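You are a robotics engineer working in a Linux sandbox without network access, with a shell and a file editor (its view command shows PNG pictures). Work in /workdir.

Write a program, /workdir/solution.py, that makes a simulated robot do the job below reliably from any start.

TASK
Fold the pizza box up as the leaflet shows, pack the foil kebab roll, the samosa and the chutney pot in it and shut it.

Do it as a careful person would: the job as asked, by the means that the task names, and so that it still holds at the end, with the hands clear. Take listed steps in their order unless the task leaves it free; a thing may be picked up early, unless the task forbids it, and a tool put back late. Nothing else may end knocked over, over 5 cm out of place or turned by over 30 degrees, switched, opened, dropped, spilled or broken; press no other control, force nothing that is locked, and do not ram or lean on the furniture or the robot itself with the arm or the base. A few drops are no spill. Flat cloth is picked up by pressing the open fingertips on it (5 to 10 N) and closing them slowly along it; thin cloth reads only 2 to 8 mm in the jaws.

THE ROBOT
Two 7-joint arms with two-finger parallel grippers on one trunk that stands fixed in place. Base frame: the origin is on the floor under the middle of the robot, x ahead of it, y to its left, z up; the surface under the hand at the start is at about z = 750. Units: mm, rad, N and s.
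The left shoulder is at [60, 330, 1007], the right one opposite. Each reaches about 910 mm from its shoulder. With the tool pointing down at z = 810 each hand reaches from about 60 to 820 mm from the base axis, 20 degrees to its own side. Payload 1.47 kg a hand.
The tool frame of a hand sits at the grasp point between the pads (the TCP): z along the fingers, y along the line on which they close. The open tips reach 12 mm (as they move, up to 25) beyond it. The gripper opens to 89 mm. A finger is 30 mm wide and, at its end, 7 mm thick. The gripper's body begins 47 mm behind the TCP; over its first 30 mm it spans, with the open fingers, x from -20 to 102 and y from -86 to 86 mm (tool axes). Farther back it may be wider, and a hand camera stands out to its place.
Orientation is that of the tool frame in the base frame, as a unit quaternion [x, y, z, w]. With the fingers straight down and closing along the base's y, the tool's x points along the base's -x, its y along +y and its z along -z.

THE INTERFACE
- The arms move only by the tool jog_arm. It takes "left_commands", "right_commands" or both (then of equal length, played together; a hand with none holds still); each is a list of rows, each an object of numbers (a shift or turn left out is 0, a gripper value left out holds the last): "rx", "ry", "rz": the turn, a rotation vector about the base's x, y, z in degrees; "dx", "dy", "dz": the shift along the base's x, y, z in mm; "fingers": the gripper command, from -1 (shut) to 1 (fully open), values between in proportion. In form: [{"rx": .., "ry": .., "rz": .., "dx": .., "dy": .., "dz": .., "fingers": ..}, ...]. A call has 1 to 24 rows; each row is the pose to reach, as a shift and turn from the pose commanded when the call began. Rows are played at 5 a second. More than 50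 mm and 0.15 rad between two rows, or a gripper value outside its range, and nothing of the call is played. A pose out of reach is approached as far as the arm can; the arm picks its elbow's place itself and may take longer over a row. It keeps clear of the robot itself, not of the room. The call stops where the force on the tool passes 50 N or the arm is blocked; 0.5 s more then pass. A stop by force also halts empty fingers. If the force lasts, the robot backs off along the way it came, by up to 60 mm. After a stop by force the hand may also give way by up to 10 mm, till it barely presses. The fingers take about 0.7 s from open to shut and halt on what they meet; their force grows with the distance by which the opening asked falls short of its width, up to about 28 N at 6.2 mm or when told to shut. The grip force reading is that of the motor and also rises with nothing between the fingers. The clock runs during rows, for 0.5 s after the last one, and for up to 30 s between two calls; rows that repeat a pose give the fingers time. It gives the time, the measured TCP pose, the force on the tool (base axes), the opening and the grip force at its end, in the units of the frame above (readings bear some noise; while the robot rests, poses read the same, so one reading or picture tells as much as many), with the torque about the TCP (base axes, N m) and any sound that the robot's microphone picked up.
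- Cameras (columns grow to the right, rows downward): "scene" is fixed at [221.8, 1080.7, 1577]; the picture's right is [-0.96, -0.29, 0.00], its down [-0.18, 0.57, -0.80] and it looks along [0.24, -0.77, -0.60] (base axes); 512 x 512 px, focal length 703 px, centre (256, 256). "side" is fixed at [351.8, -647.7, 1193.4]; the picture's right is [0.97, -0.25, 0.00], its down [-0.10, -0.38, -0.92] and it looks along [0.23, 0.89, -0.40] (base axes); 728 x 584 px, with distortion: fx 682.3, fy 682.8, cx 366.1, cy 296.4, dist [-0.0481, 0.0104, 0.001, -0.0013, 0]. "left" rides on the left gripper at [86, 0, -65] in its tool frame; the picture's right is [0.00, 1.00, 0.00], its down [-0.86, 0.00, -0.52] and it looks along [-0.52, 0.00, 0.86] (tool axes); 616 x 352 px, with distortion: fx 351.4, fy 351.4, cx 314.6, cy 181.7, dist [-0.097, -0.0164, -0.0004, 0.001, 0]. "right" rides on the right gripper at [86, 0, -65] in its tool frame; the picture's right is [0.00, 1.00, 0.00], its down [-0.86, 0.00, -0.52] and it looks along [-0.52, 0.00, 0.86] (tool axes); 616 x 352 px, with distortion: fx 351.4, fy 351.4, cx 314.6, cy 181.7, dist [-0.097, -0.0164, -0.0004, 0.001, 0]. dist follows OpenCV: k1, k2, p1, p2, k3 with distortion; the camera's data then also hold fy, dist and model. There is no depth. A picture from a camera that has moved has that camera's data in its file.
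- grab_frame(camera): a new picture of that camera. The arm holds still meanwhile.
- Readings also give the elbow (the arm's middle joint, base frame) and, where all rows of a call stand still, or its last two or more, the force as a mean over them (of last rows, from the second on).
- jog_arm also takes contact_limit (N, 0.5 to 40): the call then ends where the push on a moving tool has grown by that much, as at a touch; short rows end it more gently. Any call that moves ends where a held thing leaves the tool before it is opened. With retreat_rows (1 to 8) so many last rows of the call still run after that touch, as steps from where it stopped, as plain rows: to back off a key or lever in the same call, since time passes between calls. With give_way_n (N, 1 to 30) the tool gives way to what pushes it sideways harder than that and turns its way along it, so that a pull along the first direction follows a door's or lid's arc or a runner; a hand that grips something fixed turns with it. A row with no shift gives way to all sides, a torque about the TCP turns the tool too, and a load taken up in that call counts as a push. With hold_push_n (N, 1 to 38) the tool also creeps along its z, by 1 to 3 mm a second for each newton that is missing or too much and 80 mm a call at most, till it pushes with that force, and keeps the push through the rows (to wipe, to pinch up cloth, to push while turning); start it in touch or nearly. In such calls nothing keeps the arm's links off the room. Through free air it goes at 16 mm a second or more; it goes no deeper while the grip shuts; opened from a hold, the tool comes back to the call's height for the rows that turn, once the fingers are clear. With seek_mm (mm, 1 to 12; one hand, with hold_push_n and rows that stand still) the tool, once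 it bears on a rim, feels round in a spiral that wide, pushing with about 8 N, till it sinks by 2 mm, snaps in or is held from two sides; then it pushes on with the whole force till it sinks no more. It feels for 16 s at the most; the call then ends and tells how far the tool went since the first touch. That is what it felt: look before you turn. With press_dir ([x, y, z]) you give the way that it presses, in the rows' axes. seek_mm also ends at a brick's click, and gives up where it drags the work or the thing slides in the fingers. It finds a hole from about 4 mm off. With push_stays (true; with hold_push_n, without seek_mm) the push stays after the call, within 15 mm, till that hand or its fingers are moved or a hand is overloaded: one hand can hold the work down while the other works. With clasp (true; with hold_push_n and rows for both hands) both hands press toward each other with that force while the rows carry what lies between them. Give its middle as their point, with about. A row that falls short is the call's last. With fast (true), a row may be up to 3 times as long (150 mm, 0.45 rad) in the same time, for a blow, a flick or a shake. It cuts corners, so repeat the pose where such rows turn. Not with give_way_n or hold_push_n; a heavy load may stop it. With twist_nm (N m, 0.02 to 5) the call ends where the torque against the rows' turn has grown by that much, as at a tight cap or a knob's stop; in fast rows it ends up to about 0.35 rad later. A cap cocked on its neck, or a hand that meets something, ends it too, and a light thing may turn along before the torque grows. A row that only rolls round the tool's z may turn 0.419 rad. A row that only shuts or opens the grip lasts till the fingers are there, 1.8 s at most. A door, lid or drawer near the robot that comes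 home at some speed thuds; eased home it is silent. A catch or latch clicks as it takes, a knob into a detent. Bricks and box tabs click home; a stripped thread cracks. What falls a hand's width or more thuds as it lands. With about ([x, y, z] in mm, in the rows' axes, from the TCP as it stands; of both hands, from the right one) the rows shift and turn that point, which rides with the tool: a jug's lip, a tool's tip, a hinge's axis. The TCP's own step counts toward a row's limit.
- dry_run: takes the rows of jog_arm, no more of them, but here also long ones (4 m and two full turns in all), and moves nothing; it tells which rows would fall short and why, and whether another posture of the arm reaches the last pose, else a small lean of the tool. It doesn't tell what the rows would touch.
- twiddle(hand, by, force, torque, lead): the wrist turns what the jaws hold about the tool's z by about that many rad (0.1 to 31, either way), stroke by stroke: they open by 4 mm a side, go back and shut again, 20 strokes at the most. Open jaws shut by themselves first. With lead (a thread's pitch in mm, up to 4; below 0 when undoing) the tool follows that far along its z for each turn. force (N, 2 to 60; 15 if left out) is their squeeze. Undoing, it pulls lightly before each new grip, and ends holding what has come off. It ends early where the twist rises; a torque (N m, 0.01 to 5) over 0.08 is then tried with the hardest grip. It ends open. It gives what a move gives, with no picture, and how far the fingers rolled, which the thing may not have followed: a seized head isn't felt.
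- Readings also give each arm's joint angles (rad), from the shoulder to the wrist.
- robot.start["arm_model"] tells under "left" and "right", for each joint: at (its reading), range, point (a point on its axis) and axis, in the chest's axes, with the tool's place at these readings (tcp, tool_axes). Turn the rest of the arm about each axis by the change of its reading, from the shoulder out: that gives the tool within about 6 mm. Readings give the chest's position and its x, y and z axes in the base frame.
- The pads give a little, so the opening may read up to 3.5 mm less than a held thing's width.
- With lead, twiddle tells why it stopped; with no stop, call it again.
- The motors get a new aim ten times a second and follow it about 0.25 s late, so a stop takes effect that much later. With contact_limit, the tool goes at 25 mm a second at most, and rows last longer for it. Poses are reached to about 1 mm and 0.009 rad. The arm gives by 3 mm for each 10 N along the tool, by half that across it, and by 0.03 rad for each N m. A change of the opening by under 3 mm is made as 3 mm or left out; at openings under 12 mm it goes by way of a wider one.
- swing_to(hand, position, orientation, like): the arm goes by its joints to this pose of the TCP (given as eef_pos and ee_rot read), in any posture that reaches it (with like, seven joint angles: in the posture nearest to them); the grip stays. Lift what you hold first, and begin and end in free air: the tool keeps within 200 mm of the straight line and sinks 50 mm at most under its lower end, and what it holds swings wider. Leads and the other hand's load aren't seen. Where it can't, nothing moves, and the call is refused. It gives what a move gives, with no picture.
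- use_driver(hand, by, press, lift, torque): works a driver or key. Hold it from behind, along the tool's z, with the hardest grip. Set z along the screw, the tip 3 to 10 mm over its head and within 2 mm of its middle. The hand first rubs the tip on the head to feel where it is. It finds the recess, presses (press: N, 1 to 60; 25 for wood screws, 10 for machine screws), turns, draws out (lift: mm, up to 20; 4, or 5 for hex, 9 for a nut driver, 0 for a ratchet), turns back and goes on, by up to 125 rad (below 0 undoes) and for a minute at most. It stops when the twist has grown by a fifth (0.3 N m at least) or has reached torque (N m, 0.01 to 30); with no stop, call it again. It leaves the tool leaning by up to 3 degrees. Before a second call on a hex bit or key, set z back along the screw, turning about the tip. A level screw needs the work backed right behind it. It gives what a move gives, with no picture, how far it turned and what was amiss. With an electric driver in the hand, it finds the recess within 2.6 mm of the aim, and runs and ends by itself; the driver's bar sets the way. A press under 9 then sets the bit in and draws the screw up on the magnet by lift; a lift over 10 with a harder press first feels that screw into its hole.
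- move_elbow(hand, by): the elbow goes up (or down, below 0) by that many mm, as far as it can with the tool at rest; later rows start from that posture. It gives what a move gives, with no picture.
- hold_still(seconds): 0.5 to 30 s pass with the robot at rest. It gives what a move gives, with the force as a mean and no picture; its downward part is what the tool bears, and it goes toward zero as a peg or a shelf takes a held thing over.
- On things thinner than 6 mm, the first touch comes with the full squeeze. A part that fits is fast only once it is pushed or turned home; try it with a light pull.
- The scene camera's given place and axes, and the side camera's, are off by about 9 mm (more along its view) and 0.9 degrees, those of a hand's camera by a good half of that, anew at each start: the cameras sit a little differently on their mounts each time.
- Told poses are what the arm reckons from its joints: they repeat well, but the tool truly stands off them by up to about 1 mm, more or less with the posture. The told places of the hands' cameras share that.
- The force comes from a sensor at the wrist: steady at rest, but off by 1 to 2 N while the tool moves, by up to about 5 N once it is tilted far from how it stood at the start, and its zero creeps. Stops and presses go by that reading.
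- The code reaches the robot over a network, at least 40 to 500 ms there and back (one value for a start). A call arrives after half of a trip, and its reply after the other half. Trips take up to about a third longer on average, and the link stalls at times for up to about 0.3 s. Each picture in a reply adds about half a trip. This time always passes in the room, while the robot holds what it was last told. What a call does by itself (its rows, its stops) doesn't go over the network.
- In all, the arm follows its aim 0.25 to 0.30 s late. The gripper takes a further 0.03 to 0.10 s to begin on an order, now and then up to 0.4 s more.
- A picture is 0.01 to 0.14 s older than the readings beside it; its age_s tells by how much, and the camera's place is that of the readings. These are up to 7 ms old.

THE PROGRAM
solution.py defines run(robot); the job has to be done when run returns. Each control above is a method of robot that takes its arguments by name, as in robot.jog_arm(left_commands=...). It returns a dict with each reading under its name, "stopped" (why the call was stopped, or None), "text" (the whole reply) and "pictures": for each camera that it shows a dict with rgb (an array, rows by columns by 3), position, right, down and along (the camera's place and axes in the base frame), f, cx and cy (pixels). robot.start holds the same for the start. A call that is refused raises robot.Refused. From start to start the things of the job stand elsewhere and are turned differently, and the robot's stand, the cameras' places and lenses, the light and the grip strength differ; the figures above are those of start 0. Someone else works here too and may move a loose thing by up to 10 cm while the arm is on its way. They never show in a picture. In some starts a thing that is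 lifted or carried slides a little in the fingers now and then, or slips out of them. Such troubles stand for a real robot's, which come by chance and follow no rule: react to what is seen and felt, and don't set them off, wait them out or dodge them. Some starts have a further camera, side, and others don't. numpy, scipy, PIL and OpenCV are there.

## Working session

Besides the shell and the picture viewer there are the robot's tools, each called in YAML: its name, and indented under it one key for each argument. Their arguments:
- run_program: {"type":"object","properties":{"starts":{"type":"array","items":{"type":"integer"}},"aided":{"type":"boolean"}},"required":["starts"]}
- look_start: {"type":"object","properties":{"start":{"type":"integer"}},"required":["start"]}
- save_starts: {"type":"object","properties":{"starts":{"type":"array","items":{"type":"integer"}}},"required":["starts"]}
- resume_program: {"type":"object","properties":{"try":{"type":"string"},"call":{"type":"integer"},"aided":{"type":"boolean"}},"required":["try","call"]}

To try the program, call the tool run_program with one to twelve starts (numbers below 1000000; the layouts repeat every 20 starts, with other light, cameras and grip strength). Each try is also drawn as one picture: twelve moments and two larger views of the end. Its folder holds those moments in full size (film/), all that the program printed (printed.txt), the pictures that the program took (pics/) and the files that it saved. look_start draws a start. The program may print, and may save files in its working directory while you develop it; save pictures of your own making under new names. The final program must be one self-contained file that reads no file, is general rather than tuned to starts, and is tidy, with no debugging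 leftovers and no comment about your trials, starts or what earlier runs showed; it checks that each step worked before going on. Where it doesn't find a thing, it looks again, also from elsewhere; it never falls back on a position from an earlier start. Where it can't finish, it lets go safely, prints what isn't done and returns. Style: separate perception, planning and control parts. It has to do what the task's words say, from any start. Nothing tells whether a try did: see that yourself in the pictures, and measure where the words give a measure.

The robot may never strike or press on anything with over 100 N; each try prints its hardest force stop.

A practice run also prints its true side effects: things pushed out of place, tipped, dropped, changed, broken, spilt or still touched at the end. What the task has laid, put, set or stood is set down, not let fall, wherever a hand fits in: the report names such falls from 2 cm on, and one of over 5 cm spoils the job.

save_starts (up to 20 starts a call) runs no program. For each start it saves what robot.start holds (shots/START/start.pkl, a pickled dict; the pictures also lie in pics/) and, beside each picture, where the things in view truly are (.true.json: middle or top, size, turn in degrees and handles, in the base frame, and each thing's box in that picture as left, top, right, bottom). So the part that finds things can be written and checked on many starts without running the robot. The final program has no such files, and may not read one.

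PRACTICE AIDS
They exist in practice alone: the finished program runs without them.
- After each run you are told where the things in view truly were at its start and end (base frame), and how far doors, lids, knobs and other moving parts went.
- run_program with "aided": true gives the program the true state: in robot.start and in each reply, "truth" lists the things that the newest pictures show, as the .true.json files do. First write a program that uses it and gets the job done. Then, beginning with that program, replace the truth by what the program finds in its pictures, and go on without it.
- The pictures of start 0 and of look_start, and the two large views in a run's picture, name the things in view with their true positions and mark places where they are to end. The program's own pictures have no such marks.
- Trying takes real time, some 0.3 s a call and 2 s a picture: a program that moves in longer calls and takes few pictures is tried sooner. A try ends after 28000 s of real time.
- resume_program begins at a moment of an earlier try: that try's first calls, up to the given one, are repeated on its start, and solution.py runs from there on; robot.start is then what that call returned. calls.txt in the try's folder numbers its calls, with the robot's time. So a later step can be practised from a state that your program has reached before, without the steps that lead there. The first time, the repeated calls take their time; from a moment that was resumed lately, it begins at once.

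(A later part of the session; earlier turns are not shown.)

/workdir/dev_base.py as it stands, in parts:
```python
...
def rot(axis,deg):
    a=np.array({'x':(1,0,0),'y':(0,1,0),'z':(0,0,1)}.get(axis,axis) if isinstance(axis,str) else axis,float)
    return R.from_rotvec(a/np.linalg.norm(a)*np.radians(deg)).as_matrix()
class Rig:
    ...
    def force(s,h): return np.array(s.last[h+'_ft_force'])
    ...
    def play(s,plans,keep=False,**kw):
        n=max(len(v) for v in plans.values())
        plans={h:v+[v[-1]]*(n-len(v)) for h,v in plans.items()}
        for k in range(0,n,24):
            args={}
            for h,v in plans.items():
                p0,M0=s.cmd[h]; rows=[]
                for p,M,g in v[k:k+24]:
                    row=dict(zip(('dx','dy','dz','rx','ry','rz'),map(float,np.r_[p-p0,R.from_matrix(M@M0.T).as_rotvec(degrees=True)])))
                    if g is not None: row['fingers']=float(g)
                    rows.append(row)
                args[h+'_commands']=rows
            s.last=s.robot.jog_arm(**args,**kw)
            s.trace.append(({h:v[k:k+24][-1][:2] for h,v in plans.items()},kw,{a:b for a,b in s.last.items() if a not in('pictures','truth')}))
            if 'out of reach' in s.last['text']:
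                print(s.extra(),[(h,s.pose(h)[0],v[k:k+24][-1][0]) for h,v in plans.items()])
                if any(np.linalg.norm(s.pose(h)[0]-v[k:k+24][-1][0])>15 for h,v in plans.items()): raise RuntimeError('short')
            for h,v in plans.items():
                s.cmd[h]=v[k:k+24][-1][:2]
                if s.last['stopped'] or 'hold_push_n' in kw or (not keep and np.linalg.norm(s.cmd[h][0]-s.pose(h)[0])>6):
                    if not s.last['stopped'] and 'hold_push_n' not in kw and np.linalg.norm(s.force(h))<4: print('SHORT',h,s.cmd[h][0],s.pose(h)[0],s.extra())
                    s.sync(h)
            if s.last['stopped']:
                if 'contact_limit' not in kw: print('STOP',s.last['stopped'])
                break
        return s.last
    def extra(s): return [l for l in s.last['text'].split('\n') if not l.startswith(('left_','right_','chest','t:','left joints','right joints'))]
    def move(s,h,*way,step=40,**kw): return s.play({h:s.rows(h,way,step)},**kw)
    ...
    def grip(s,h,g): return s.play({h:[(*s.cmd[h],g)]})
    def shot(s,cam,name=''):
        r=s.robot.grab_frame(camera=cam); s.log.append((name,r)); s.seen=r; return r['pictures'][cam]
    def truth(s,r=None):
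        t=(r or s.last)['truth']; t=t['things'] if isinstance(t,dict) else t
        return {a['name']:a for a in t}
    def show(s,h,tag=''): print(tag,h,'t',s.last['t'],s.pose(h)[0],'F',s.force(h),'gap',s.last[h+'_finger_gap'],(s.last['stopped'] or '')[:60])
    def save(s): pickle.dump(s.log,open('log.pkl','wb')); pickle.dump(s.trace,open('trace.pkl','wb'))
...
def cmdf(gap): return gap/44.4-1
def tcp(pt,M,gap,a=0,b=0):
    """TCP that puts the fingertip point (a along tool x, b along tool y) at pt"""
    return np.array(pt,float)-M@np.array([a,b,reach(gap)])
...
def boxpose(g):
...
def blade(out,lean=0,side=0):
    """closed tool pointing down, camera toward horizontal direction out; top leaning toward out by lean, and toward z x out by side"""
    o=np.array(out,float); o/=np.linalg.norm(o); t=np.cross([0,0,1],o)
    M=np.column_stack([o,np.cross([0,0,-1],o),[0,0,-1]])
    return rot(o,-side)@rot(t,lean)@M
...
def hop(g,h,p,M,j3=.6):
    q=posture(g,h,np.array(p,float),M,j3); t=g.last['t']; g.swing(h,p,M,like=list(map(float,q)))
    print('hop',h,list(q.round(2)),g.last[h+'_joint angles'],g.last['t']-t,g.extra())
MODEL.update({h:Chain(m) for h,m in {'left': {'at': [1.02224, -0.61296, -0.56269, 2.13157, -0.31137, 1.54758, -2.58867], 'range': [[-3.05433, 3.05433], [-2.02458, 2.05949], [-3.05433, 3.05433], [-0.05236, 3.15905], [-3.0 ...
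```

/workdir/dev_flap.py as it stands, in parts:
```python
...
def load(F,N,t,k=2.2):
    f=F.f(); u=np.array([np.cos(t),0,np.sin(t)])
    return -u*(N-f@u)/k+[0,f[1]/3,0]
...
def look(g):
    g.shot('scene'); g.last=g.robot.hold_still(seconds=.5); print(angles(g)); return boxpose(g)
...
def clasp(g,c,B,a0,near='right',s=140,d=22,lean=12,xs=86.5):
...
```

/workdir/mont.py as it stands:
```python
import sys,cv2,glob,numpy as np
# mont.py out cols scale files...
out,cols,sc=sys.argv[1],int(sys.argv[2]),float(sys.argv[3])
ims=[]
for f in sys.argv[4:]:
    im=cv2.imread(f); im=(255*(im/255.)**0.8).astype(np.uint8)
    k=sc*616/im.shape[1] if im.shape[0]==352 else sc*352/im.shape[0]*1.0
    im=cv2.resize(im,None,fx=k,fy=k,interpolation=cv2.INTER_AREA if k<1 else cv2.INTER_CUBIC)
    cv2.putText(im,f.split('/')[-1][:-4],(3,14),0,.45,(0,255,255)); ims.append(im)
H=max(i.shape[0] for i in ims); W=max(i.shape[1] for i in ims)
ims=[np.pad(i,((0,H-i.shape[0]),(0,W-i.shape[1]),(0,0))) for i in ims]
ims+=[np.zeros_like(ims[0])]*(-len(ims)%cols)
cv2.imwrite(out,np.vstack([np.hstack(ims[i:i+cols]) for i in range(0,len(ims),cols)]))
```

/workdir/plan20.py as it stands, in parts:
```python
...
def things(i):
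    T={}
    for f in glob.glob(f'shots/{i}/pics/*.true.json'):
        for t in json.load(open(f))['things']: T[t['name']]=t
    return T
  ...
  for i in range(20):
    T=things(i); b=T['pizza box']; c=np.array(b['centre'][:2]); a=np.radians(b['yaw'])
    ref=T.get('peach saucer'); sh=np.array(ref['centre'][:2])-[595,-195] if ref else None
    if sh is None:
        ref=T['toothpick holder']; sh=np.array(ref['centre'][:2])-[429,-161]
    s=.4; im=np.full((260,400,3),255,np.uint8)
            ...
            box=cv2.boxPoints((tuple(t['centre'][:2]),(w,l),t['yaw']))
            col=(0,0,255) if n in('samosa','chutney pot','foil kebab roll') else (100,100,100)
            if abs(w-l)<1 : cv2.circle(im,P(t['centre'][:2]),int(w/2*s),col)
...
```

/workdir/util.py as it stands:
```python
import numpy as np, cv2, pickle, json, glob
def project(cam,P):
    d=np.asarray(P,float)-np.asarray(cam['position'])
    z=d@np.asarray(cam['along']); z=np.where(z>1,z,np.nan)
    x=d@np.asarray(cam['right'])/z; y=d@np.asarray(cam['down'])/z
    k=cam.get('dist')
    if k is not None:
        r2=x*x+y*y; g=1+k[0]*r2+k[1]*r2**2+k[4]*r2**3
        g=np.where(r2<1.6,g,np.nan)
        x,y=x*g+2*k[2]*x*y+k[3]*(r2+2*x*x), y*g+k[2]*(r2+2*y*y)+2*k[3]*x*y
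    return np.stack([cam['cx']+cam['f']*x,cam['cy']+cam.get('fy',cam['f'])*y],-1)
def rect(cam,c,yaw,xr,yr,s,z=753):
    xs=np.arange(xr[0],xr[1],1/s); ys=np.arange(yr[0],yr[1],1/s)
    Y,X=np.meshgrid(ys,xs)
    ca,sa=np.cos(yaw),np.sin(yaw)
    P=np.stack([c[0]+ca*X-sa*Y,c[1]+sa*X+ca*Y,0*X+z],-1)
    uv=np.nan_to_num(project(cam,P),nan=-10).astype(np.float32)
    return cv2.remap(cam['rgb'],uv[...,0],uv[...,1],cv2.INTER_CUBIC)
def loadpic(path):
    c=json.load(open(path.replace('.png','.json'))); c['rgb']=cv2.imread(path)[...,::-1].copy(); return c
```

View /workdir/v/a.png

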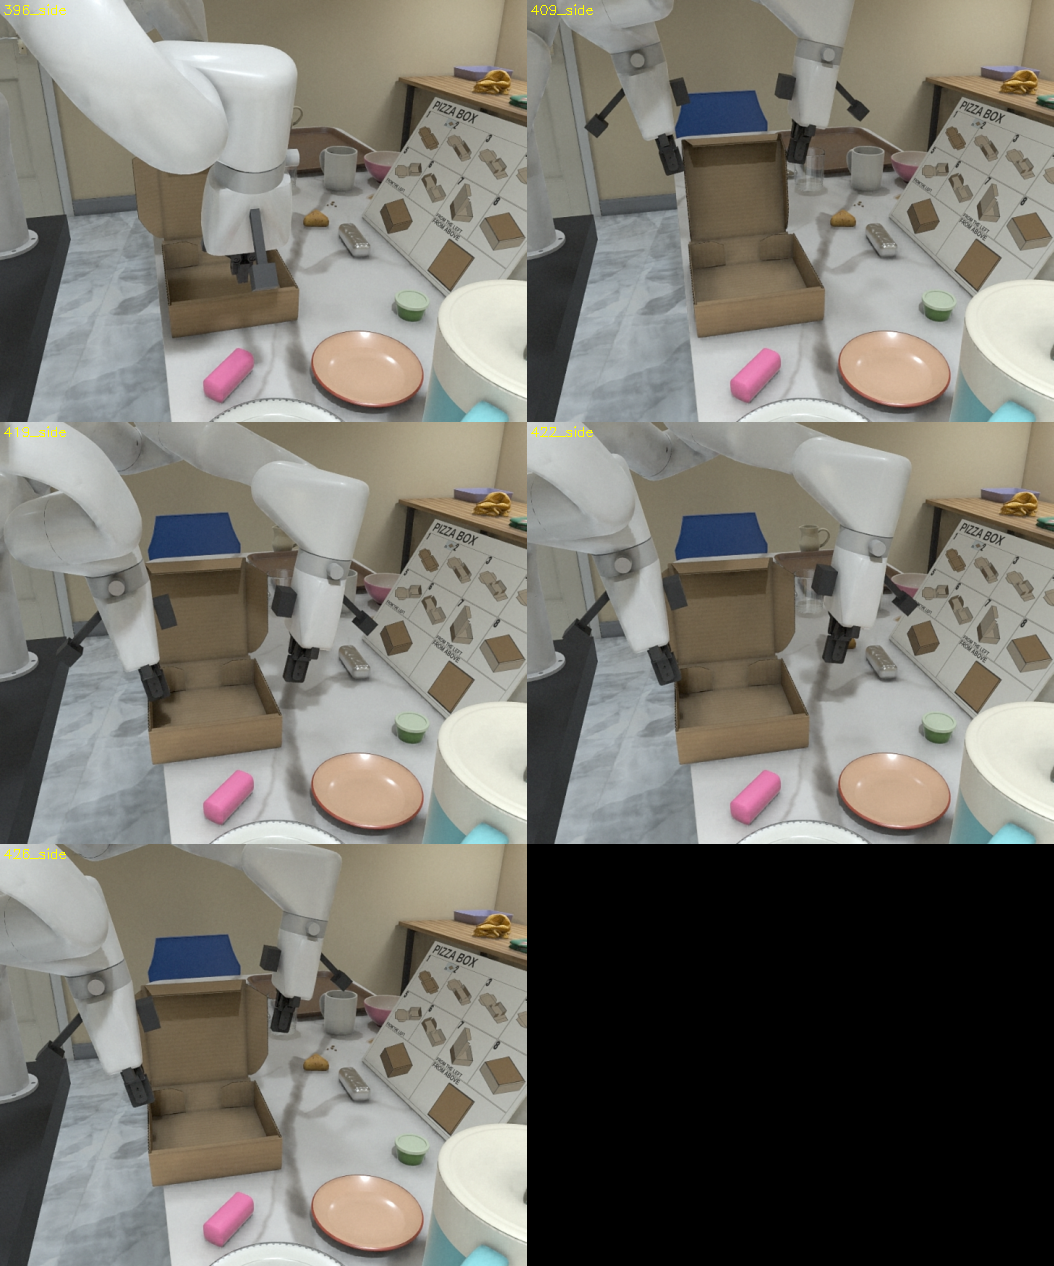

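```bash
cd /workdir
cat > t.py <<'EOF'
from plan20 import *
from util import *
np.set_printoptions(precision=1,suppress=True,linewidth=170)
seen={}
for i in range(20):
    T=things(i); ref=T.get('peach saucer'); sh=np.array(ref['centre'][:2])-[595,-195] if ref else np.array(T['toothpick holder']['centre'][:2])-[429,-161]
    for n,t in T.items():
        if not n.startswith('pizza') and 'centre' in t: seen.setdefault(n,[]).append(np.r_[np.array(t['centre'][:2])-sh,t['centre'][2],t.get('yaw',0),t.get('size',[0,0,0])])
    b=T['pizza box']
    print(i,sh,b['centre'][:2],b['yaw'],b['size'],[(T[n]['centre'][:2],T[n]['yaw']) for n in('foil kebab roll','samosa','chutney pot') if n in T])
for n,v in seen.items(): v=np.array(v); print(n,len(v),v.min(0),v.max(0))
ims=[]
for i in (0,3,5,9):
    s=pickle.load(open(f'shots/{i}/start.pkl','rb'))
    im=rect(s['pictures']['scene'],(0,0),0,(150,1000),(-500,900),.5,750)[::-1,::-1].copy()
    for x in range(200,1000,100): cv2.putText(im,str(x),(0,int((1000-x)*.5)),0,.4,(255,0,0))
    for y in range(-400,900,200): cv2.putText(im,str(y),(int((900-y)*.5),420),0,.4,(255,0,0))
    ims.append(im)
cv2.imwrite('v/a.png',np.vstack([np.hstack(ims[:2]),np.hstack(ims[2:])])[...,::-1])
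EOF
python t.py
```

```text
0 [0. 0.] [503.0, 51.0] 15.0 [183.0, 193.0, 3.0] [([725.0, 146.0], -95.0), ([682.0, 258.0], 103.0), ([718.0, -86.0], -30.0)]
1 [-100.  -50.] [376.0, 47.0] 10.0 [183.0, 193.0, 3.0] [([610.0, -5.0], -96.0), ([550.0, 303.0], 11.0), ([626.0, -111.0], -73.0)]
2 [   0. -100.] [496.0, -21.0] 1.0 [183.0, 193.0, 3.0] [([710.0, -33.0], -93.0), ([684.0, 210.0], 135.0), ([730.0, -138.0], -68.0)]
3 [-50. -50.] [467.0, 147.0] 5.0 [183.0, 193.0, 3.0] [([679.0, 23.0], -110.0), ([681.0, 179.0], -5.0), ([599.0, -90.0], -178.0)]
4 [ -50. -100.] [477.0, 23.0] 11.0 [183.0, 193.0, 3.0] [([693.0, 51.0], -76.0), ([680.0, 164.0], 103.0), ([665.0, -167.0], 25.0)]
5 [ 50. -50.] [582.0, 154.0] 32.0 [183.0, 193.0, 3.0] [([801.0, 7.0], -83.0), ([788.0, 146.0], 152.0), ([665.0, -122.0], -65.0)]
6 [  0. -50.] [527.0, 32.0] 14.0 [183.0, 193.0, 3.0] [([728.0, 12.0], -98.0), ([704.0, 226.0], 115.0), ([712.0, -145.0], -79.0)]
7 [   0. -150.] [552.0, -64.0] 18.0 [183.0, 193.0, 3.0] [([738.0, -29.0], -84.0), ([740.0, 75.0], 151.0), ([747.0, -170.0], -68.0)]
8 [   0. -100.] [491.0, -8.0] -5.0 [183.0, 193.0, 3.0] [([718.0, 53.0], -102.0), ([730.0, 182.0], -40.0), ([715.0, -194.0], 100.0)]
9 [  50. -150.] [553.0, 40.0] 32.0 [183.0, 193.0, 3.0] [([770.0, 19.0], -73.0), ([772.0, 133.0], 25.0), ([761.0, -175.0], -90.0)]
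10 [ 50. -50.] [530.0, 84.0] 1.0 [183.0, 193.0, 3.0] [([787.0, 88.0], -109.0), ([753.0, 244.0], 109.0), ([777.0, -84.0], -47.0)]
11 [-100.    0.] [419.0, 198.0] 11.0 [183.0, 193.0, 3.0] [([636.0, 44.0], 90.0), ([635.0, 177.0], -11.0), ([596.0, -63.0], -40.0)]
12 [   0. -100.] [559.0, 16.0] 20.0 [183.0, 193.0, 3.0] [([753.0, 15.0], -86.0), ([733.0, 162.0], -9.0), ([727.0, -178.0], -25.0)]
13 [   0. -100.] [527.0, 47.0] 20.0 [183.0, 193.0, 3.0] [([748.0, -9.0], 103.0), ([692.0, 252.0], -146.0), ([742.0, -124.0], 102.0)]
14 [ -50. -200.] [439.0, -134.0] 19.0 [183.0, 193.0, 3.0] [([678.0, -57.0], -90.0), ([635.0, 132.0], 44.0), ([671.0, -293.0], 99.0)]
15 [  0. -50.] [506.0, 89.0] 8.0 [183.0, 193.0, 3.0] [([718.0, 14.0], -97.0), ([740.0, 167.0], -163.0), ([685.0, -120.0], -36.0)]
16 [ -50. -100.] [477.0, -36.0] 24.0 [183.0, 193.0, 3.0] [([684.0, -3.0], 77.0), ([639.0, 243.0], 158.0), ([695.0, -126.0], -148.0)]
17 [ -50. -100.] [481.0, 61.0] 13.0 [183.0, 193.0, 3.0] [([668.0, 46.0], -98.0), ([663.0, 188.0], 109.0), ([646.0, -177.0], 106.0)]
18 [  50. -150.] [582.0, -84.0] 23.0 [183.0, 193.0, 3.0] [([781.0, -116.0], 100.0), ([757.0, 78.0], -158.0), ([788.0, -232.0], -94.0)]
19 [-50. -50.] [465.0, 43.0] 25.0 [183.0, 193.0, 3.0] [([687.0, 94.0], -80.0), ([615.0, 278.0], 127.0), ([689.0, -121.0], -179.0)]
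foil kebab roll 20 [ 710.   34.  764. -110.  105.   36.   28.] [753. 169. 764. 103. 105.  36.  28.]
samosa 20 [ 650.  177.  764. -163.   55.   49.   29.] [740. 353. 764. 158.  55.  49.  29.]
chutney pot 20 [ 615.  -95.  764. -179.   51.   51.   29.] [747. -20. 764. 106.  51.  51.  29.]
toothpick holder 19 [ 429. -161.  764.  -46.   29.   29.   62.] [ 429. -161.  764.  -46.   29.   29.   62.]
holder cap 15 [ 404. -184.  764.  -49.   29.   29.   11.] [ 405. -184.  764.  -49.   29.   29.   11.]
curry plate 4 [ 446. -317.  764.  -50.  185.  185.   28.] [ 446. -317.  764.  -50.  185.  185.   28.]
peach saucer 11 [ 595. -195.  761.  -90.  138.  138.   22.] [ 595. -195.  761.  -90.  138.  138.   22.]
jug lid 5 [ 632. -402.  970.   28.  182.  149.   29.] [ 632. -402.  970.   28.  182.  149.   29.]
tumbler 3 [680. 495. 796. -90.  80.  78.  92.] [680. 495. 796. -90.  80.  78.  92.]
water jug 2 [ 610. -414.  859.   28.  229.  150.  218.] [ 610. -414.  859.   28.  229.  150.  218.]
```

View /workdir/v/a.png

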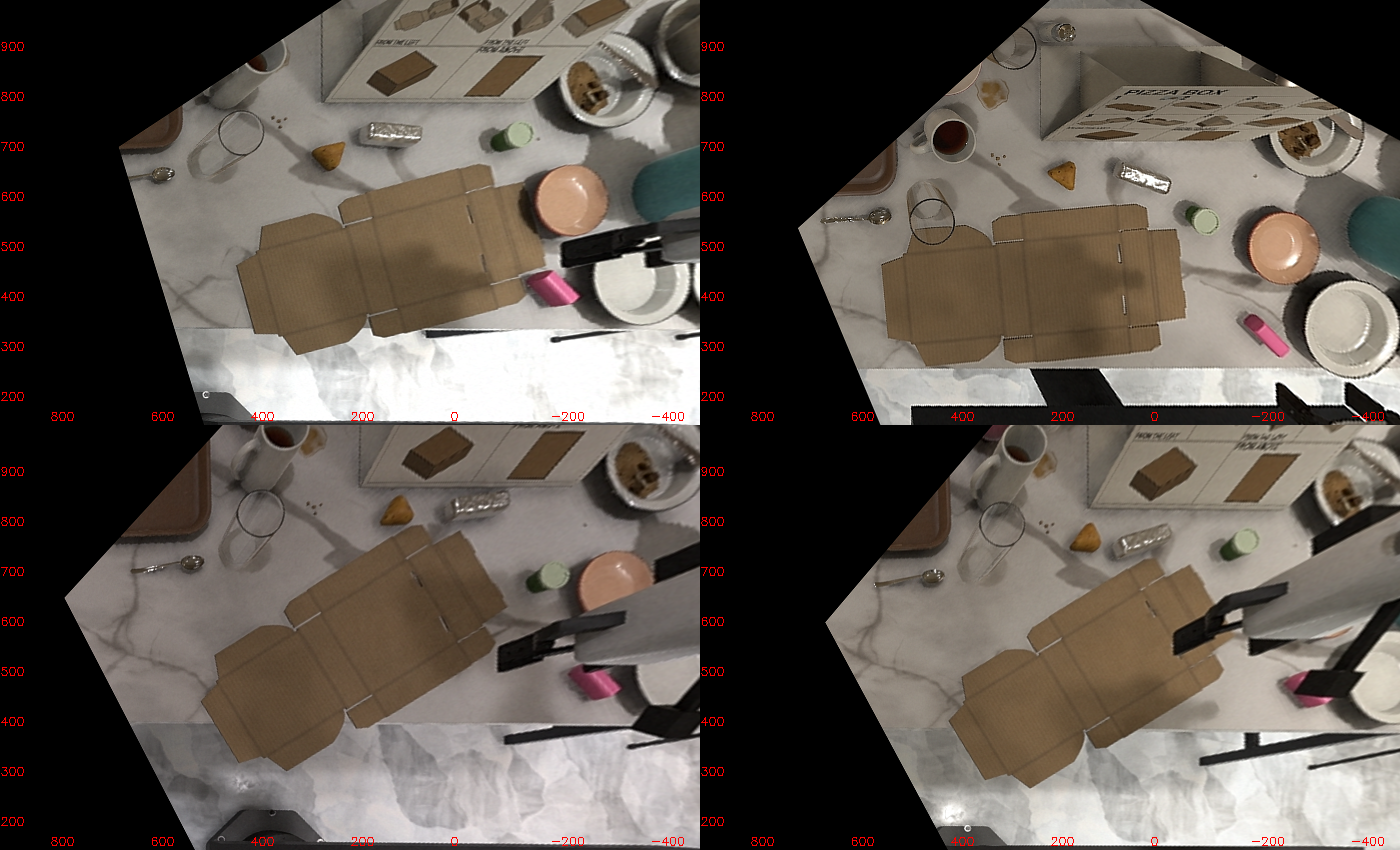

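```bash
cd /workdir && python - <<'EOF'
s=open('dev_base.py').read()
s=s.replace("print('hop',h,list(q.round(2)),g.last[h+'_joint angles'],g.last['t']-t,g.extra())","d=abs(q-g.last[h+'_joint angles']).max()\n    if d>.15: print('hop off',q,g.last[h+'_joint angles'])")
open('dev_base.py','w').write(s)
EOF
cat > exp.py <<'EOF'
def run(robot):
    g=Rig(robot)
    try:
        c,B=look(g); B=np.eye(3); T=g.truth()
        g.move('right',(g.cmd['right'][0]+[0,-100,70],None)); hop(g,'right',(450,-280,950),blade((0,-1,0)))
        g.move('left',(g.cmd['left'][0]+[0,0,60],None))
        for name,h,head,w,lean,spot in (('foil kebab roll','left',85,36,12,(38,25)),('samosa','left',103,49,0,(-35,45)),('chutney pot','right',-90,51,8,(-35,-25))):
            t=T[name]; p=np.array(t['centre'],float); d=rot('z',head)[:,0]
            M=blade(d); ax=d*np.sign(d[1]); M=rot(ax,-lean)@M
            tip=lambda p,z:tcp(np.r_[p[:2],750+z],M,w)
            if h=='right': g.move('left',(g.cmd['left'][0]+[0,200,60],None))
            hop(g,h,tip(p,150)-[30,0,0],M); g.grip(h,cmdf(w+26)); g.shot(h); g.move(h,(tip(p,70),M)); g.shot(h)
            g.last=robot.hold_still(seconds=1.5); f0=g.force(h)
            g.move(h,(tip(p,5+lean*.6),M),step=15); g.shot(h); g.show(h,name)
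            for k in (6,3,0,-3):
                g.grip(h,cmdf(w+k)); print(w+k,g.last[h+'_finger_gap'],g.last[h+'_gripper_force'],g.force(h))
            g.move(h,(tip(p,70),M),step=15); g.last=robot.hold_still(seconds=1.5); print('weight',g.force(h)-f0,g.last[h+'_finger_gap'],g.last[h+'_gripper_force'],g.truth().get(name)); g.shot(h)
            q=c+[*spot,0]
            g.move(h,(tip(p,125)-[20,0,0],M),(tip(q,125),M),step=30); g.move(h,(tip(q,9+lean*.6),M),step=15); g.show(h,'down')
            g.grip(h,cmdf(w+14)); g.move(h,(tip(q,130),M),step=20); g.shot(h); print(g.truth(g.seen).get(name))
        g.move('right',(g.cmd['right'][0]+[0,-150,30],None))
        c,B=look(g); g.shot('side')
    finally: g.save()
EOF
cat dev_base.py dev_flap.py exp.py > solution.py
```

```text
(no output)
```

resume_program:
  try: "043_start0"
  call: 300
  aided: true

```text
start 0: the program ran to its end; ended at 672 s after 70 calls; force stops 0; side effects: none; picture: runs/049_start0/film.png
truly, at the start (base frame, mm): pizza box middle [503.0, 51.0, 751.0], turned 15.0 degrees; foil kebab roll middle [725.0, 146.0, 764.0], turned -95.0 degrees; pizza box inside top [503.0, 52.0, 753.0], turned 15.0 degrees; samosa middle [682.0, 258.0, 764.0], turned 103.0 degrees; chutney pot middle [718.0, -86.0, 764.0], turned -30.0 degrees; toothpick holder middle [429.0, -161.0, 764.0], turned -46.0 degrees; holder cap middle [405.0, -184.0, 764.0], turned -49.0 degrees; pizza box left front ear middle [421.0, -98.0, 751.0], turned to -0.0 degrees (shut 90.0, open 0.0); pizza box inner wall middle [551.0, -126.0, 751.0], turned to -0.0 degrees (shut 90.0, open 0.0); pizza box wall top middle [543.0, -97.0, 751.0], turned to -0.0 degrees (shut 90.0, open 0.0); pizza box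 front wall middle [535.0, -68.0, 751.0], turned to -0.0 degrees (shut 90.0, open 0.0); curry plate middle [446.0, -317.0, 764.0], turned -50.0 degrees; peach saucer middle [595.0, -195.0, 761.0], turned -90.0 degrees; jug lid middle [632.0, -402.0, 970.0], turned 28.0 degrees; pizza box left side middle [389.0, 20.0, 751.0], turned to 0.0 degrees (shut 90.0, open 0.0); pizza box left lid wing middle [336.0, 259.0, 751.0], turned to 0.0 degrees (shut 90.0, open 0.0)
truly, at the end (base frame, mm): pizza box middle [454.0, 39.0, 751.0], turned -1.0 degrees; foil kebab roll middle [635.0, 176.0, 764.0], turned -101.0 degrees; pizza box inside top [454.0, 41.0, 753.0], turned -1.0 degrees; samosa middle [420.0, 84.0, 767.0], turned 103.0 degrees; chutney pot middle [417.0, 13.0, 767.0], turned -29.0 degrees; pizza box lid flap middle [459.0, 336.0, 871.0], turned to 99.7 degrees (shut 90.0, open 0.0); pizza box left lid wing middle [357.0, 264.0, 829.0], turned to 47.8 degrees (shut 90.0, open 0.0); pizza box wall top middle [453.0, -54.0, 804.0], turned to 90.9 degrees (shut 90.0, open 0.0); pizza box lid middle [458.0, 266.0, 814.0], turned to -1.0 degrees (shut 90.0, open 0.0); toothpick holder middle [429.0, -161.0, 764.0], turned -46.0 degrees; pizza box front wall middle [453.0, -58.0, 778.0], turned to 89.5 degrees (shut 90.0, open 0.0); holder cap middle [405.0, -184.0, 764.0], turned -49.0 degrees; pizza box inner wall middle [453.0, -51.0, 778.0], turned to 88.3 degrees (shut 90.0, open 0.0); pizza box right lid wing middle [558.0, 261.0, 830.0], turned to 49.2 degrees (shut 90.0, open 0.0); pizza box back wall middle [456.0, 160.0, 763.0], turned to 26.2 degrees (shut 90.0, open 0.0); pizza box left back ear middle [393.0, 136.0, 778.0], turned to 85.6 degrees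 (shut 90.0, open 0.0)
truly, parts that move: pizza box left front ear turns from 90 (shut) to 0 (open) degrees: -0 at the start, -0 to -0 on the way, -0 at the end; pizza box inner wall turns from 90 (shut) to 0 (open) degrees: -0 at the start, -0 to 88.3 on the way, 88.3 at the end; pizza box wall top turns from 90 (shut) to 0 (open) degrees: -0 at the start, -0 to 90.9 on the way, 90.9 at the end; pizza box front wall turns from 90 (shut) to 0 (open) degrees: -0 at the start, -0 to 89.5 on the way, 89.5 at the end; pizza box left side turns from 90 (shut) to 0 (open) degrees: 0 at the start, 0 to 89.3 on the way, 89.3 at the end; pizza box left lid wing turns from 90 (shut) to 0 (open) degrees: 0 at the start, 0 to 47.8 on the way, 47.8 at the end; pizza box right lid wing turns from 90 (shut) to 0 (open) degrees: 49.2 at the start, 49.2 to 49.2 on the way, 49.2 at the end; pizza box left back ear turns from 90 (shut) to 0 (open) degrees: 85.6 at the start, 85.6 to 85.6 on the way, 85.6 at the end
box [456.0, 40.0, 751.0] 0.0 t0 bw=26 fw=90 iw=88 lbe=86 ls=89 l=-1 lf=100 rbe=86 rlw=49 rs=90 wt=91
foil kebab roll left t 581.5 [720.  145.7 785.7] F [ 0.3 -0.4  0.2] gap 62.1 
42 42.0 0.0 [ 0.3 -0.4  0.2]
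39 38.7 0.1 [ 0.3 -0.3  0.1]
36 36.0 0.1 [ 0.3 -0.3  0.1]
33 32.7 0.0 [ 0.2 -0.4  0.2]
weight [ 0.2  0.2 -0.1] 32.7 0.0 {'name': 'foil kebab roll', 'centre': [635.0, 176.0, 764.0], 'size': [105.0, 36.0, 28.0], 'yaw': -101.0, 'tilt': 0, 'foot_top_z': [750.0, 778.0]}
down left t 598.2 [488.8  65.1 790.1] F [ 0.5 -0.4  0. ] gap 32.7 
{'name': 'foil kebab roll', 'centre': [635.0, 176.0, 764.0], 'size': [105.0, 36.0, 28.0], 'yaw': -101.0, 'tilt': 0, 'foot_top_z': [750.0, 778.0]}
samosa left t 612.1 [681.8 256.9 778.4] F [ 0.5 -0.2  0. ] gap 74.7 
55 54.9 0.0 [ 0.5 -0.2  0. ]
52 51.9 0.0 [ 0.3 -0.1  0.1]
49 48.9 0.1 [ 0.4 -0.3  0.2]
46 47.1 4.4 [ 0.7 -0.2  0.3]
weight [-0.1  0.3 -0.4] 47.1 4.4 {'name': 'samosa', 'centre': [682.0, 257.0, 829.0], 'size': [55.0, 49.0, 29.0], 'yaw': 104.0, 'tilt': 0, 'foot_top_z': [815.0, 844.0]}
down left t 628.6 [421.   83.9 781.9] F [ 0.4 -0.4 -0.4] gap 47.1 
{'name': 'samosa', 'centre': [421.0, 84.0, 767.0], 'size': [55.0, 49.0, 29.0], 'yaw': 104.0, 'tilt': 0, 'foot_top_z': [753.0, 782.0]}
chutney pot right t 646.5 [715.  -86.2 781.8] F [0.1 0.3 0.3] gap 77.1 
57 57.3 0.0 [0.4 0.  0.3]
54 54.3 0.6 [0.  0.2 0.3]
51 51.3 0.3 [0.3 0.3 0.6]
48 50.4 17.0 [0.1 0.  0.3]
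weight [-0.1  0.  -0.9] 50.4 17.2 {'name': 'chutney pot', 'centre': [716.0, -87.0, 824.0], 'size': [51.0, 51.0, 29.0], 'yaw': -29.0, 'tilt': 0, 'foot_top_z': [810.0, 839.0]}
down right t 663.4 [418.5  14.1 786.2] F [ 0.3  0.  -0.1] gap 50.4 
{'name': 'chutney pot', 'centre': [417.0, 13.0, 767.0], 'size': [51.0, 51.0, 29.0], 'yaw': -29.0, 'tilt': 0, 'foot_top_z': [753.0, 782.0]}
box [454.0, 39.0, 751.0] -1.0 t0 bw=26 fw=90 iw=88 lbe=86 llw=48 l=-1 lf=100 rlw=49 wt=91
```

```bash
cd /workdir && cat runs/049_start0/printed.txt | cut -c1-260; python mont.py v/a.png 4 .75 runs/049_start0/pics/*left.png runs/049_start0/pics/*right.png; tail -1 runs/049_start0/calls.txt
```

```text
box [456.0, 40.0, 751.0] 0.0 t0 bw=26 fw=90 iw=88 lbe=86 ls=89 l=-1 lf=100 rbe=86 rlw=49 rs=90 wt=91
foil kebab roll left t 581.5 [720.  145.7 785.7] F [ 0.3 -0.4  0.2] gap 62.1 
42 42.0 0.0 [ 0.3 -0.4  0.2]
39 38.7 0.1 [ 0.3 -0.3  0.1]
36 36.0 0.1 [ 0.3 -0.3  0.1]
33 32.7 0.0 [ 0.2 -0.4  0.2]
weight [ 0.2  0.2 -0.1] 32.7 0.0 {'name': 'foil kebab roll', 'centre': [635.0, 176.0, 764.0], 'size': [105.0, 36.0, 28.0], 'yaw': -101.0, 'tilt': 0, 'foot_top_z': [750.0, 778.0]}
down left t 598.2 [488.8  65.1 790.1] F [ 0.5 -0.4  0. ] gap 32.7 
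{'name': 'foil kebab roll', 'centre': [635.0, 176.0, 764.0], 'size': [105.0, 36.0, 28.0], 'yaw': -101.0, 'tilt': 0, 'foot_top_z': [750.0, 778.0]}
samosa left t 612.1 [681.8 256.9 778.4] F [ 0.5 -0.2  0. ] gap 74.7 
55 54.9 0.0 [ 0.5 -0.2  0. ]
52 51.9 0.0 [ 0.3 -0.1  0.1]
49 48.9 0.1 [ 0.4 -0.3  0.2]
46 47.1 4.4 [ 0.7 -0.2  0.3]
weight [-0.1  0.3 -0.4] 47.1 4.4 {'name': 'samosa', 'centre': [682.0, 257.0, 829.0], 'size': [55.0, 49.0, 29.0], 'yaw': 104.0, 'tilt': 0, 'foot_top_z': [815.0, 844.0]}
down left t 628.6 [421.   83.9 781.9] F [ 0.4 -0.4 -0.4] gap 47.1 
{'name': 'samosa', 'centre': [421.0, 84.0, 767.0], 'size': [55.0, 49.0, 29.0], 'yaw': 104.0, 'tilt': 0, 'foot_top_z': [753.0, 782.0]}
chutney pot right t 646.5 [715.  -86.2 781.8] F [0.1 0.3 0.3] gap 77.1 
57 57.3 0.0 [0.4 0.  0.3]
54 54.3 0.6 [0.  0.2 0.3]
51 51.3 0.3 [0.3 0.3 0.6]
48 50.4 17.0 [0.1 0.  0.3]
weight [-0.1  0.  -0.9] 50.4 17.2 {'name': 'chutney pot', 'centre': [716.0, -87.0, 824.0], 'size': [51.0, 51.0, 29.0], 'yaw': -29.0, 'tilt': 0, 'foot_top_z': [810.0, 839.0]}
down right t 663.4 [418.5  14.1 786.2] F [ 0.3  0.  -0.1] gap 50.4 
{'name': 'chutney pot', 'centre': [417.0, 13.0, 767.0], 'size': [51.0, 51.0, 29.0], 'yaw': -29.0, 'tilt': 0, 'foot_top_z': [753.0, 782.0]}
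box [454.0, 39.0, 751.0] -1.0 t0 bw=26 fw=90 iw=88 lbe=86 llw=48 l=-1 lf=100 rlw=49 wt=91
370 672.0 s grab_frame
```

View /workdir/v/a.png

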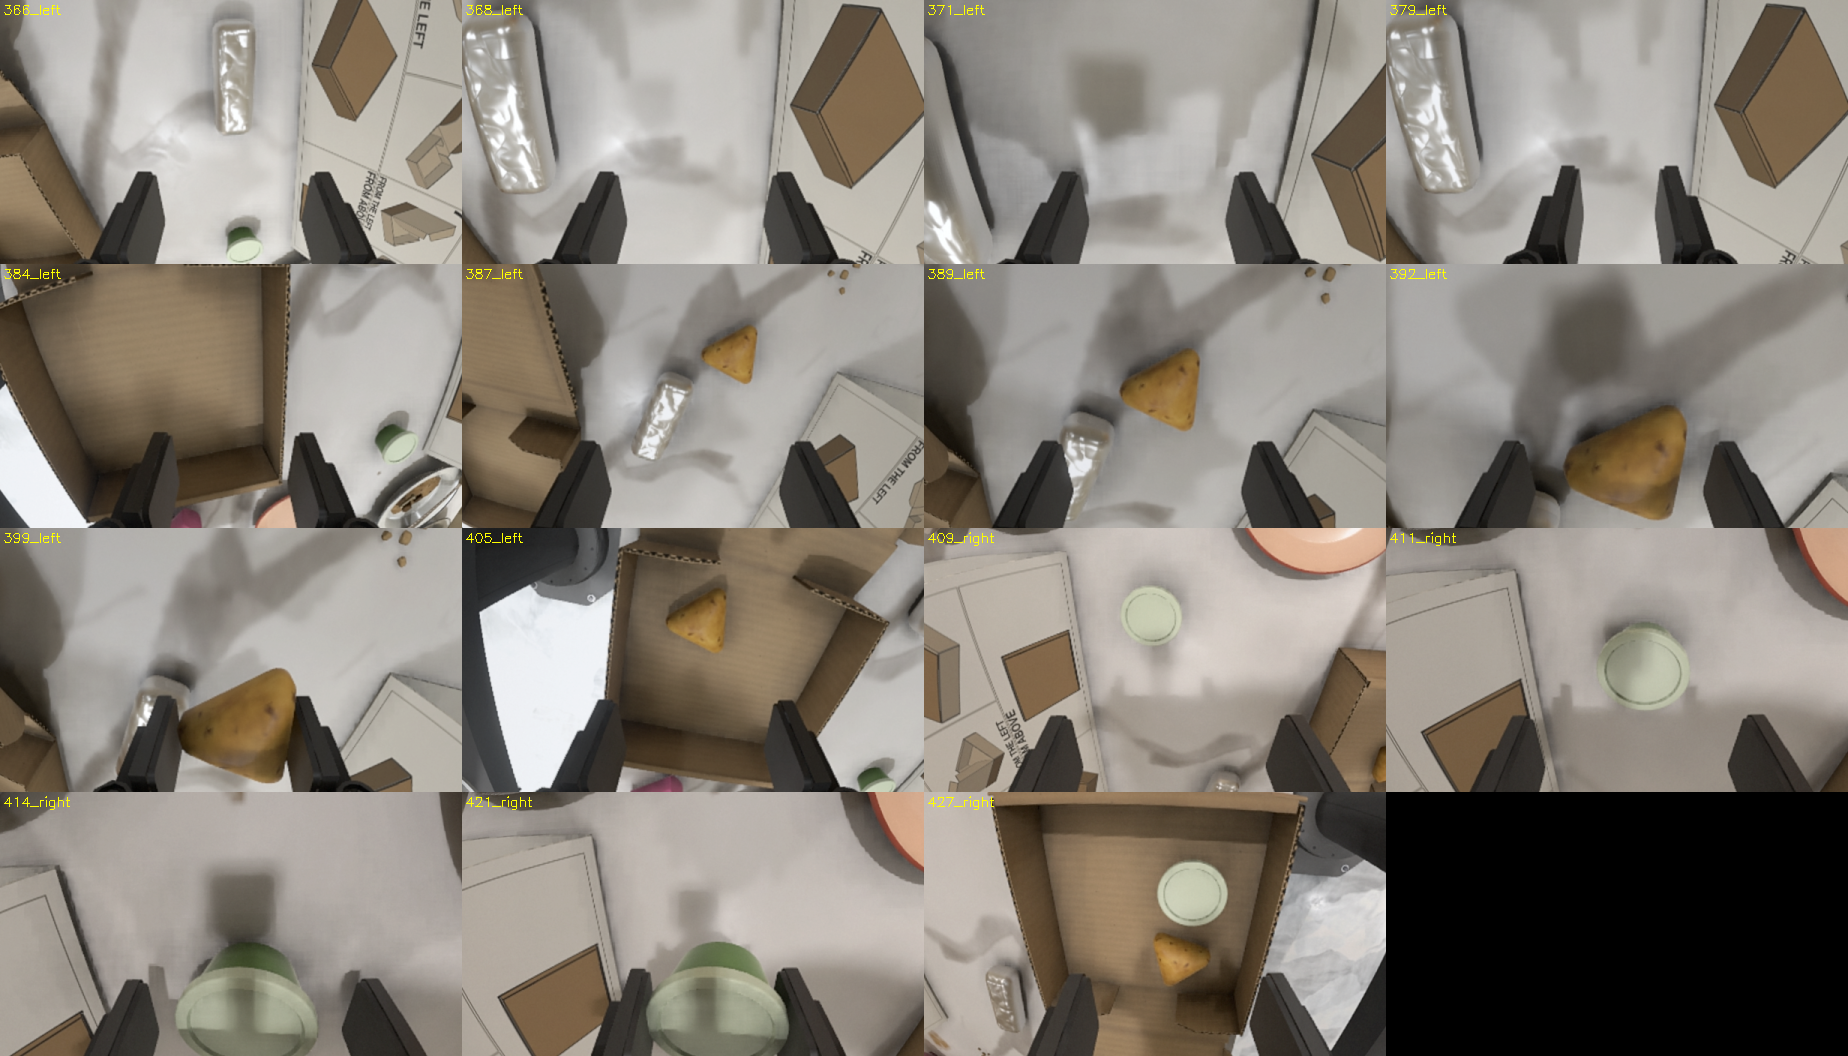

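```bash
cd /workdir
cat > exp.py <<'EOF'
def run(robot):
    g=Rig(robot)
    try:
        c,B=look(g); B=rot('z',-.7); g.shot('left'); T=g.truth(g.seen); T['foil kebab roll']={'centre':[635,176,764]}
        for name,h,head,w,lean,spot in (('foil kebab roll','left',79,36,0,(38,30)),):
            t=T[name]; p=np.array(t['centre'],float); d=rot('z',head)[:,0]
            M=blade(d); ax=d*np.sign(d[1]); M=rot(ax,-lean)@M
            tip=lambda p,z:tcp(np.r_[p[:2],750+z],M,w)
            hop(g,h,tip(p,190),M); g.grip(h,cmdf(w+20)); g.move(h,(tip(p,70),M))
            g.last=robot.hold_still(seconds=3); f0=g.force(h)
            g.move(h,(tip(p,5+lean*.6),M),step=15); g.show(h,name)
            for k in (3,0,-3):
                g.grip(h,cmdf(w+k)); print(w+k,g.last[h+'_finger_gap'],g.last[h+'_gripper_force'],g.force(h))
            g.move(h,(tip(p,70),M),step=15); g.last=robot.hold_still(seconds=3); print('weight',g.force(h)-f0,g.last[h+'_finger_gap'],g.last[h+'_gripper_force'],g.truth().get(name))
            q=c+[*spot,0]
            g.move(h,(tip(p,135),M)); M=blade(B[:,1]); g.move(h,(tip(q,135),M),step=30); g.move(h,(tip(q,9+lean*.6),M),step=15); g.show(h,'down')
            g.grip(h,cmdf(w+12)); g.move(h,(tip(q,170),M),step=20)
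        c,B=look(g); B=rot('z',-.7)
        at,go,rep=clasp(g,c,B,26)
        g.grip('left',-1); hop(g,'left',at('left',26,0,128,60)[0],at('left',26,0,128)[1])
        p,M=at('right',26,0,128,60); g.grip('right',-1)
        hop(g,'right',(330,100,950),M); g.move('right',(p,M))
        g.shot('side')
        go([(26,0,128)]); go([(26,0,100)],8); go([(26,0,85.5)],4); g.shot('side')
        for a,b in ((38,0),(50,0),(62,0),(72,3),(80,8),(85,14),(88,22),(89,32),(89,42),(89,52),(89,62),(89,72)):
            go([(a,b,85.5)])
            if np.linalg.norm(boxpose(g)[0]-c)>35: break
        g.shot('side')
    finally: g.save()
EOF
cat dev_base.py dev_flap.py exp.py > solution.py
```

```text
(no output)
```

resume_program:
  try: "049_start0"
  call: 370
  aided: true

```text
start 0: the program ran to its end; ended at 747 s after 43 calls; force stops 0; side effects: pizza box right dust is still touched; pizza box left dust is still touched; picture: runs/050_start0/film.png
truly, at the start (base frame, mm): pizza box middle [503.0, 51.0, 751.0], turned 15.0 degrees; foil kebab roll middle [725.0, 146.0, 764.0], turned -95.0 degrees; pizza box inside top [503.0, 52.0, 753.0], turned 15.0 degrees; samosa middle [682.0, 258.0, 764.0], turned 103.0 degrees; chutney pot middle [718.0, -86.0, 764.0], turned -30.0 degrees; toothpick holder middle [429.0, -161.0, 764.0], turned -46.0 degrees; holder cap middle [405.0, -184.0, 764.0], turned -49.0 degrees; pizza box left front ear middle [421.0, -98.0, 751.0], turned to -0.0 degrees (shut 90.0, open 0.0); pizza box inner wall middle [551.0, -126.0, 751.0], turned to -0.0 degrees (shut 90.0, open 0.0); pizza box wall top middle [543.0, -97.0, 751.0], turned to -0.0 degrees (shut 90.0, open 0.0); pizza box front wall middle [535.0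, -68.0, 751.0], turned to -0.0 degrees (shut 90.0, open 0.0); curry plate middle [446.0, -317.0, 764.0], turned -50.0 degrees; peach saucer middle [595.0, -195.0, 761.0], turned -90.0 degrees; jug lid middle [632.0, -402.0, 970.0], turned 28.0 degrees; pizza box left side middle [389.0, 20.0, 751.0], turned to 0.0 degrees (shut 90.0, open 0.0); pizza box left lid wing middle [336.0, 259.0, 751.0], turned to 0.0 degrees (shut 90.0, open 0.0)
truly, at the end (base frame, mm): pizza box middle [455.0, 36.0, 751.0], turned 0.0 degrees; foil kebab roll middle [492.0, 67.0, 767.0], turned -90.0 degrees; pizza box inside top [454.0, 38.0, 753.0], turned 0.0 degrees; samosa middle [419.0, 80.0, 767.0], turned 104.0 degrees; chutney pot middle [418.0, 9.0, 767.0], turned -28.0 degrees; pizza box left lid wing middle [368.0, 37.0, 826.0], turned to 90.2 degrees (shut 90.0, open 0.0); pizza box right lid wing middle [540.0, 38.0, 826.0], turned to 94.2 degrees (shut 90.0, open 0.0); pizza box left side middle [363.0, 35.0, 778.0], turned to 89.3 degrees (shut 90.0, open 0.0); pizza box right side middle [546.0, 36.0, 778.0], turned to 90.0 degrees (shut 90.0, open 0.0); pizza box lid flap middle [455.0, -39.0, 861.0], turned to 99.7 degrees (shut 90.0, open 0.0); pizza box lid middle [454.0, 49.0, 844.0], turned to 64.2 degrees (shut 90.0, open 0.0); pizza box wall top middle [455.0, -58.0, 804.0], turned to 90.9 degrees (shut 90.0, open 0.0); pizza box inner wall middle [455.0, -54.0, 778.0], turned to 88.3 degrees (shut 90.0, open 0.0); pizza box front wall middle [455.0, -61.0, 778.0], turned to 89.5 degrees (shut 90.0, open 0.0); pizza box left back ear middle [391.0, 129.0, 778.0], turned to 90.0 degrees (shut 90.0, open 0.0); pizza box right back ear middle [516.0, 129.0,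 778.0], turned to 90.0 degrees (shut 90.0, open 0.0)
truly, parts that move: pizza box left front ear turns from 90 (shut) to 0 (open) degrees: -0 at the start, -0 to -0 on the way, -0 at the end; pizza box inner wall turns from 90 (shut) to 0 (open) degrees: -0 at the start, -0 to 88.3 on the way, 88.3 at the end; pizza box wall top turns from 90 (shut) to 0 (open) degrees: -0 at the start, -0 to 90.9 on the way, 90.9 at the end; pizza box front wall turns from 90 (shut) to 0 (open) degrees: -0 at the start, -0 to 89.5 on the way, 89.5 at the end; pizza box left side turns from 90 (shut) to 0 (open) degrees: 0 at the start, 0 to 89.3 on the way, 89.3 at the end; pizza box left lid wing turns from 90 (shut) to 0 (open) degrees: 0 at the start, 0 to 90.9 on the way, 90.2 at the end; pizza box right lid wing turns from 90 (shut) to 0 (open) degrees: 49.2 at the start, 49.2 to 94.4 on the way, 94.2 at the end; pizza box left back ear turns from 90 (shut) to 0 (open) degrees: 85.6 at the start, 85.5 to 90 on the way, 90 at the end
0.6, 0.5, 0.3]), array([ 4.1, -0. , -0.6]))
(50, 0, 85.5) box [455.0, 38.0, 752.0] -1.0 t0 bw=45 lbe=86 llw=90 ls=89 l=2 lf=100 rbe=87 rlw=94 rs=90 | (array([-2.5, -0.5, -1.1]), array([-3.5,  0.6, -0.8])) (array([0.8, 0.5, 0.3]), array([ 3.9, -0.8, -0.6]))
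(62, 0, 85.5) box [455.0, 37.0, 752.0] 0.0 t0 bw=55 lbe=87 llw=91 ls=89 l=3 lf=100 rbe=88 rlw=93 rs=90 wt=91 | (array([-1.9, -0. , -1. ]), array([-3.4,  0.7, -0.9])) (array([1.1, 1.3, 0.7]), array([ 3.7, -0.5, -0.4]))
(72, 3, 85.5) box [455.0, 36.0, 752.0] 0.0 t0 bw=65 iw=88 lbe=88 llw=91 ls=89 l=6 lf=100 rbe=88 rlw=93 rs=90 wt=91 | (array([-1.9, -1.2, -0.9]), array([-2.9,  0.8, -0.2])) (array([0.9, 0.4, 0.8]), array([ 3.4, -0.2, -0.4]))
(80, 8, 85.5) box [455.0, 36.0, 751.0] 0.0 t0 bw=74 iw=88 lbe=88 llw=91 ls=89 l=10 lf=100 rbe=89 rlw=93 rs=90 wt=91 | (array([-1.6, -0.2, -0.6]), array([-3.2,  1.1,  0.5])) (array([1.3, 1. , 0.9]), array([3.6, 0. , 0.7]))
(85, 14, 85.5) box [455.0, 36.0, 751.0] 0.0 t0 bw=82 iw=88 lbe=89 llw=90 ls=89 l=12 lf=100 rbe=89 rlw=94 rs=90 wt=91 | (array([-1.7,  0. ,  0.1]), array([-3.6,  0.5,  1.8])) (array([0.9, 0.8, 1.4]), array([ 4.3, -0.2,  1.5]))
(88, 22, 85.5) box [455.0, 36.0, 751.0] 0.0 t0 bw=89 iw=88 lbe=90 llw=90 ls=89 l=14 lf=100 rbe=90 rlw=94 rs=90 wt=91 | (array([-1.6, -0.4,  0.5]), array([-2.6,  1.4,  0.9])) (array([1.1, 0.4, 2. ]), array([ 3.6, -1.3,  1.8]))
(89, 32, 85.5) box [455.0, 36.0, 751.0] 0.0 t0 bw=90 iw=88 lbe=90 llw=90 ls=89 l=23 lf=100 rbe=90 rlw=94 rs=90 wt=91 | (array([-1.2, -0.1,  0.3]), array([-3.2,  1.5,  1.2])) (array([1.5, 0.8, 1.4]), array([ 3.5, -1.1,  0.7]))
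(89, 42, 85.5) box [455.0, 36.0, 751.0] 0.0 t0 fw=90 iw=88 lbe=90 llw=90 ls=89 l=34 lf=100 rbe=90 rlw=94 rs=90 wt=91 | (array([-1.4, -0.9, -0.1]), array([-3.1,  0.9,  0.2])) (array([1.3, 1. , 1.2]), array([3.7, 0.4, 0.7]))
(89, 52, 85.5) box [455.0, 36.0, 751.0] 0.0 t0 fw=90 iw=88 lbe=90 llw=90 ls=89 l=44 lf=100 rbe=90 rlw=94 rs=90 wt=91 | (array([-1.5, -0.4, -0.2]), array([-3.5,  0.4,  0.8])) (array([1.2, 0.7, 1.5]), array([ 3.9, -0.7,  0.7]))
(89, 62, 85.5) box [455.0, 36.0, 751.0] 0.0 t0 fw=90 iw=88 lbe=90 llw=90 ls=89 l=54 lf=100 rbe=90 rlw=94 rs=90 wt=91 | (array([-0.9, -0.8, -0.2]), array([-3.3,  1.1,  0.8])) (array([1.1, 1.1, 0.9]), array([ 4.3, -1.1,  0.6]))
(89, 72, 85.5) box [455.0, 36.0, 751.0] 0.0 t0 fw=90 iw=88 lbe=90 llw=90 ls=89 l=64 lf=100 rbe=90 rlw=94 rs=90 wt=91 | (array([-1.3, -0.7, -0.1]), array([-3.4,  0.3,  0.9])) (array([1.4, 0.9, 1.1]), array([ 3.2, -0.1,  0.3]))
```

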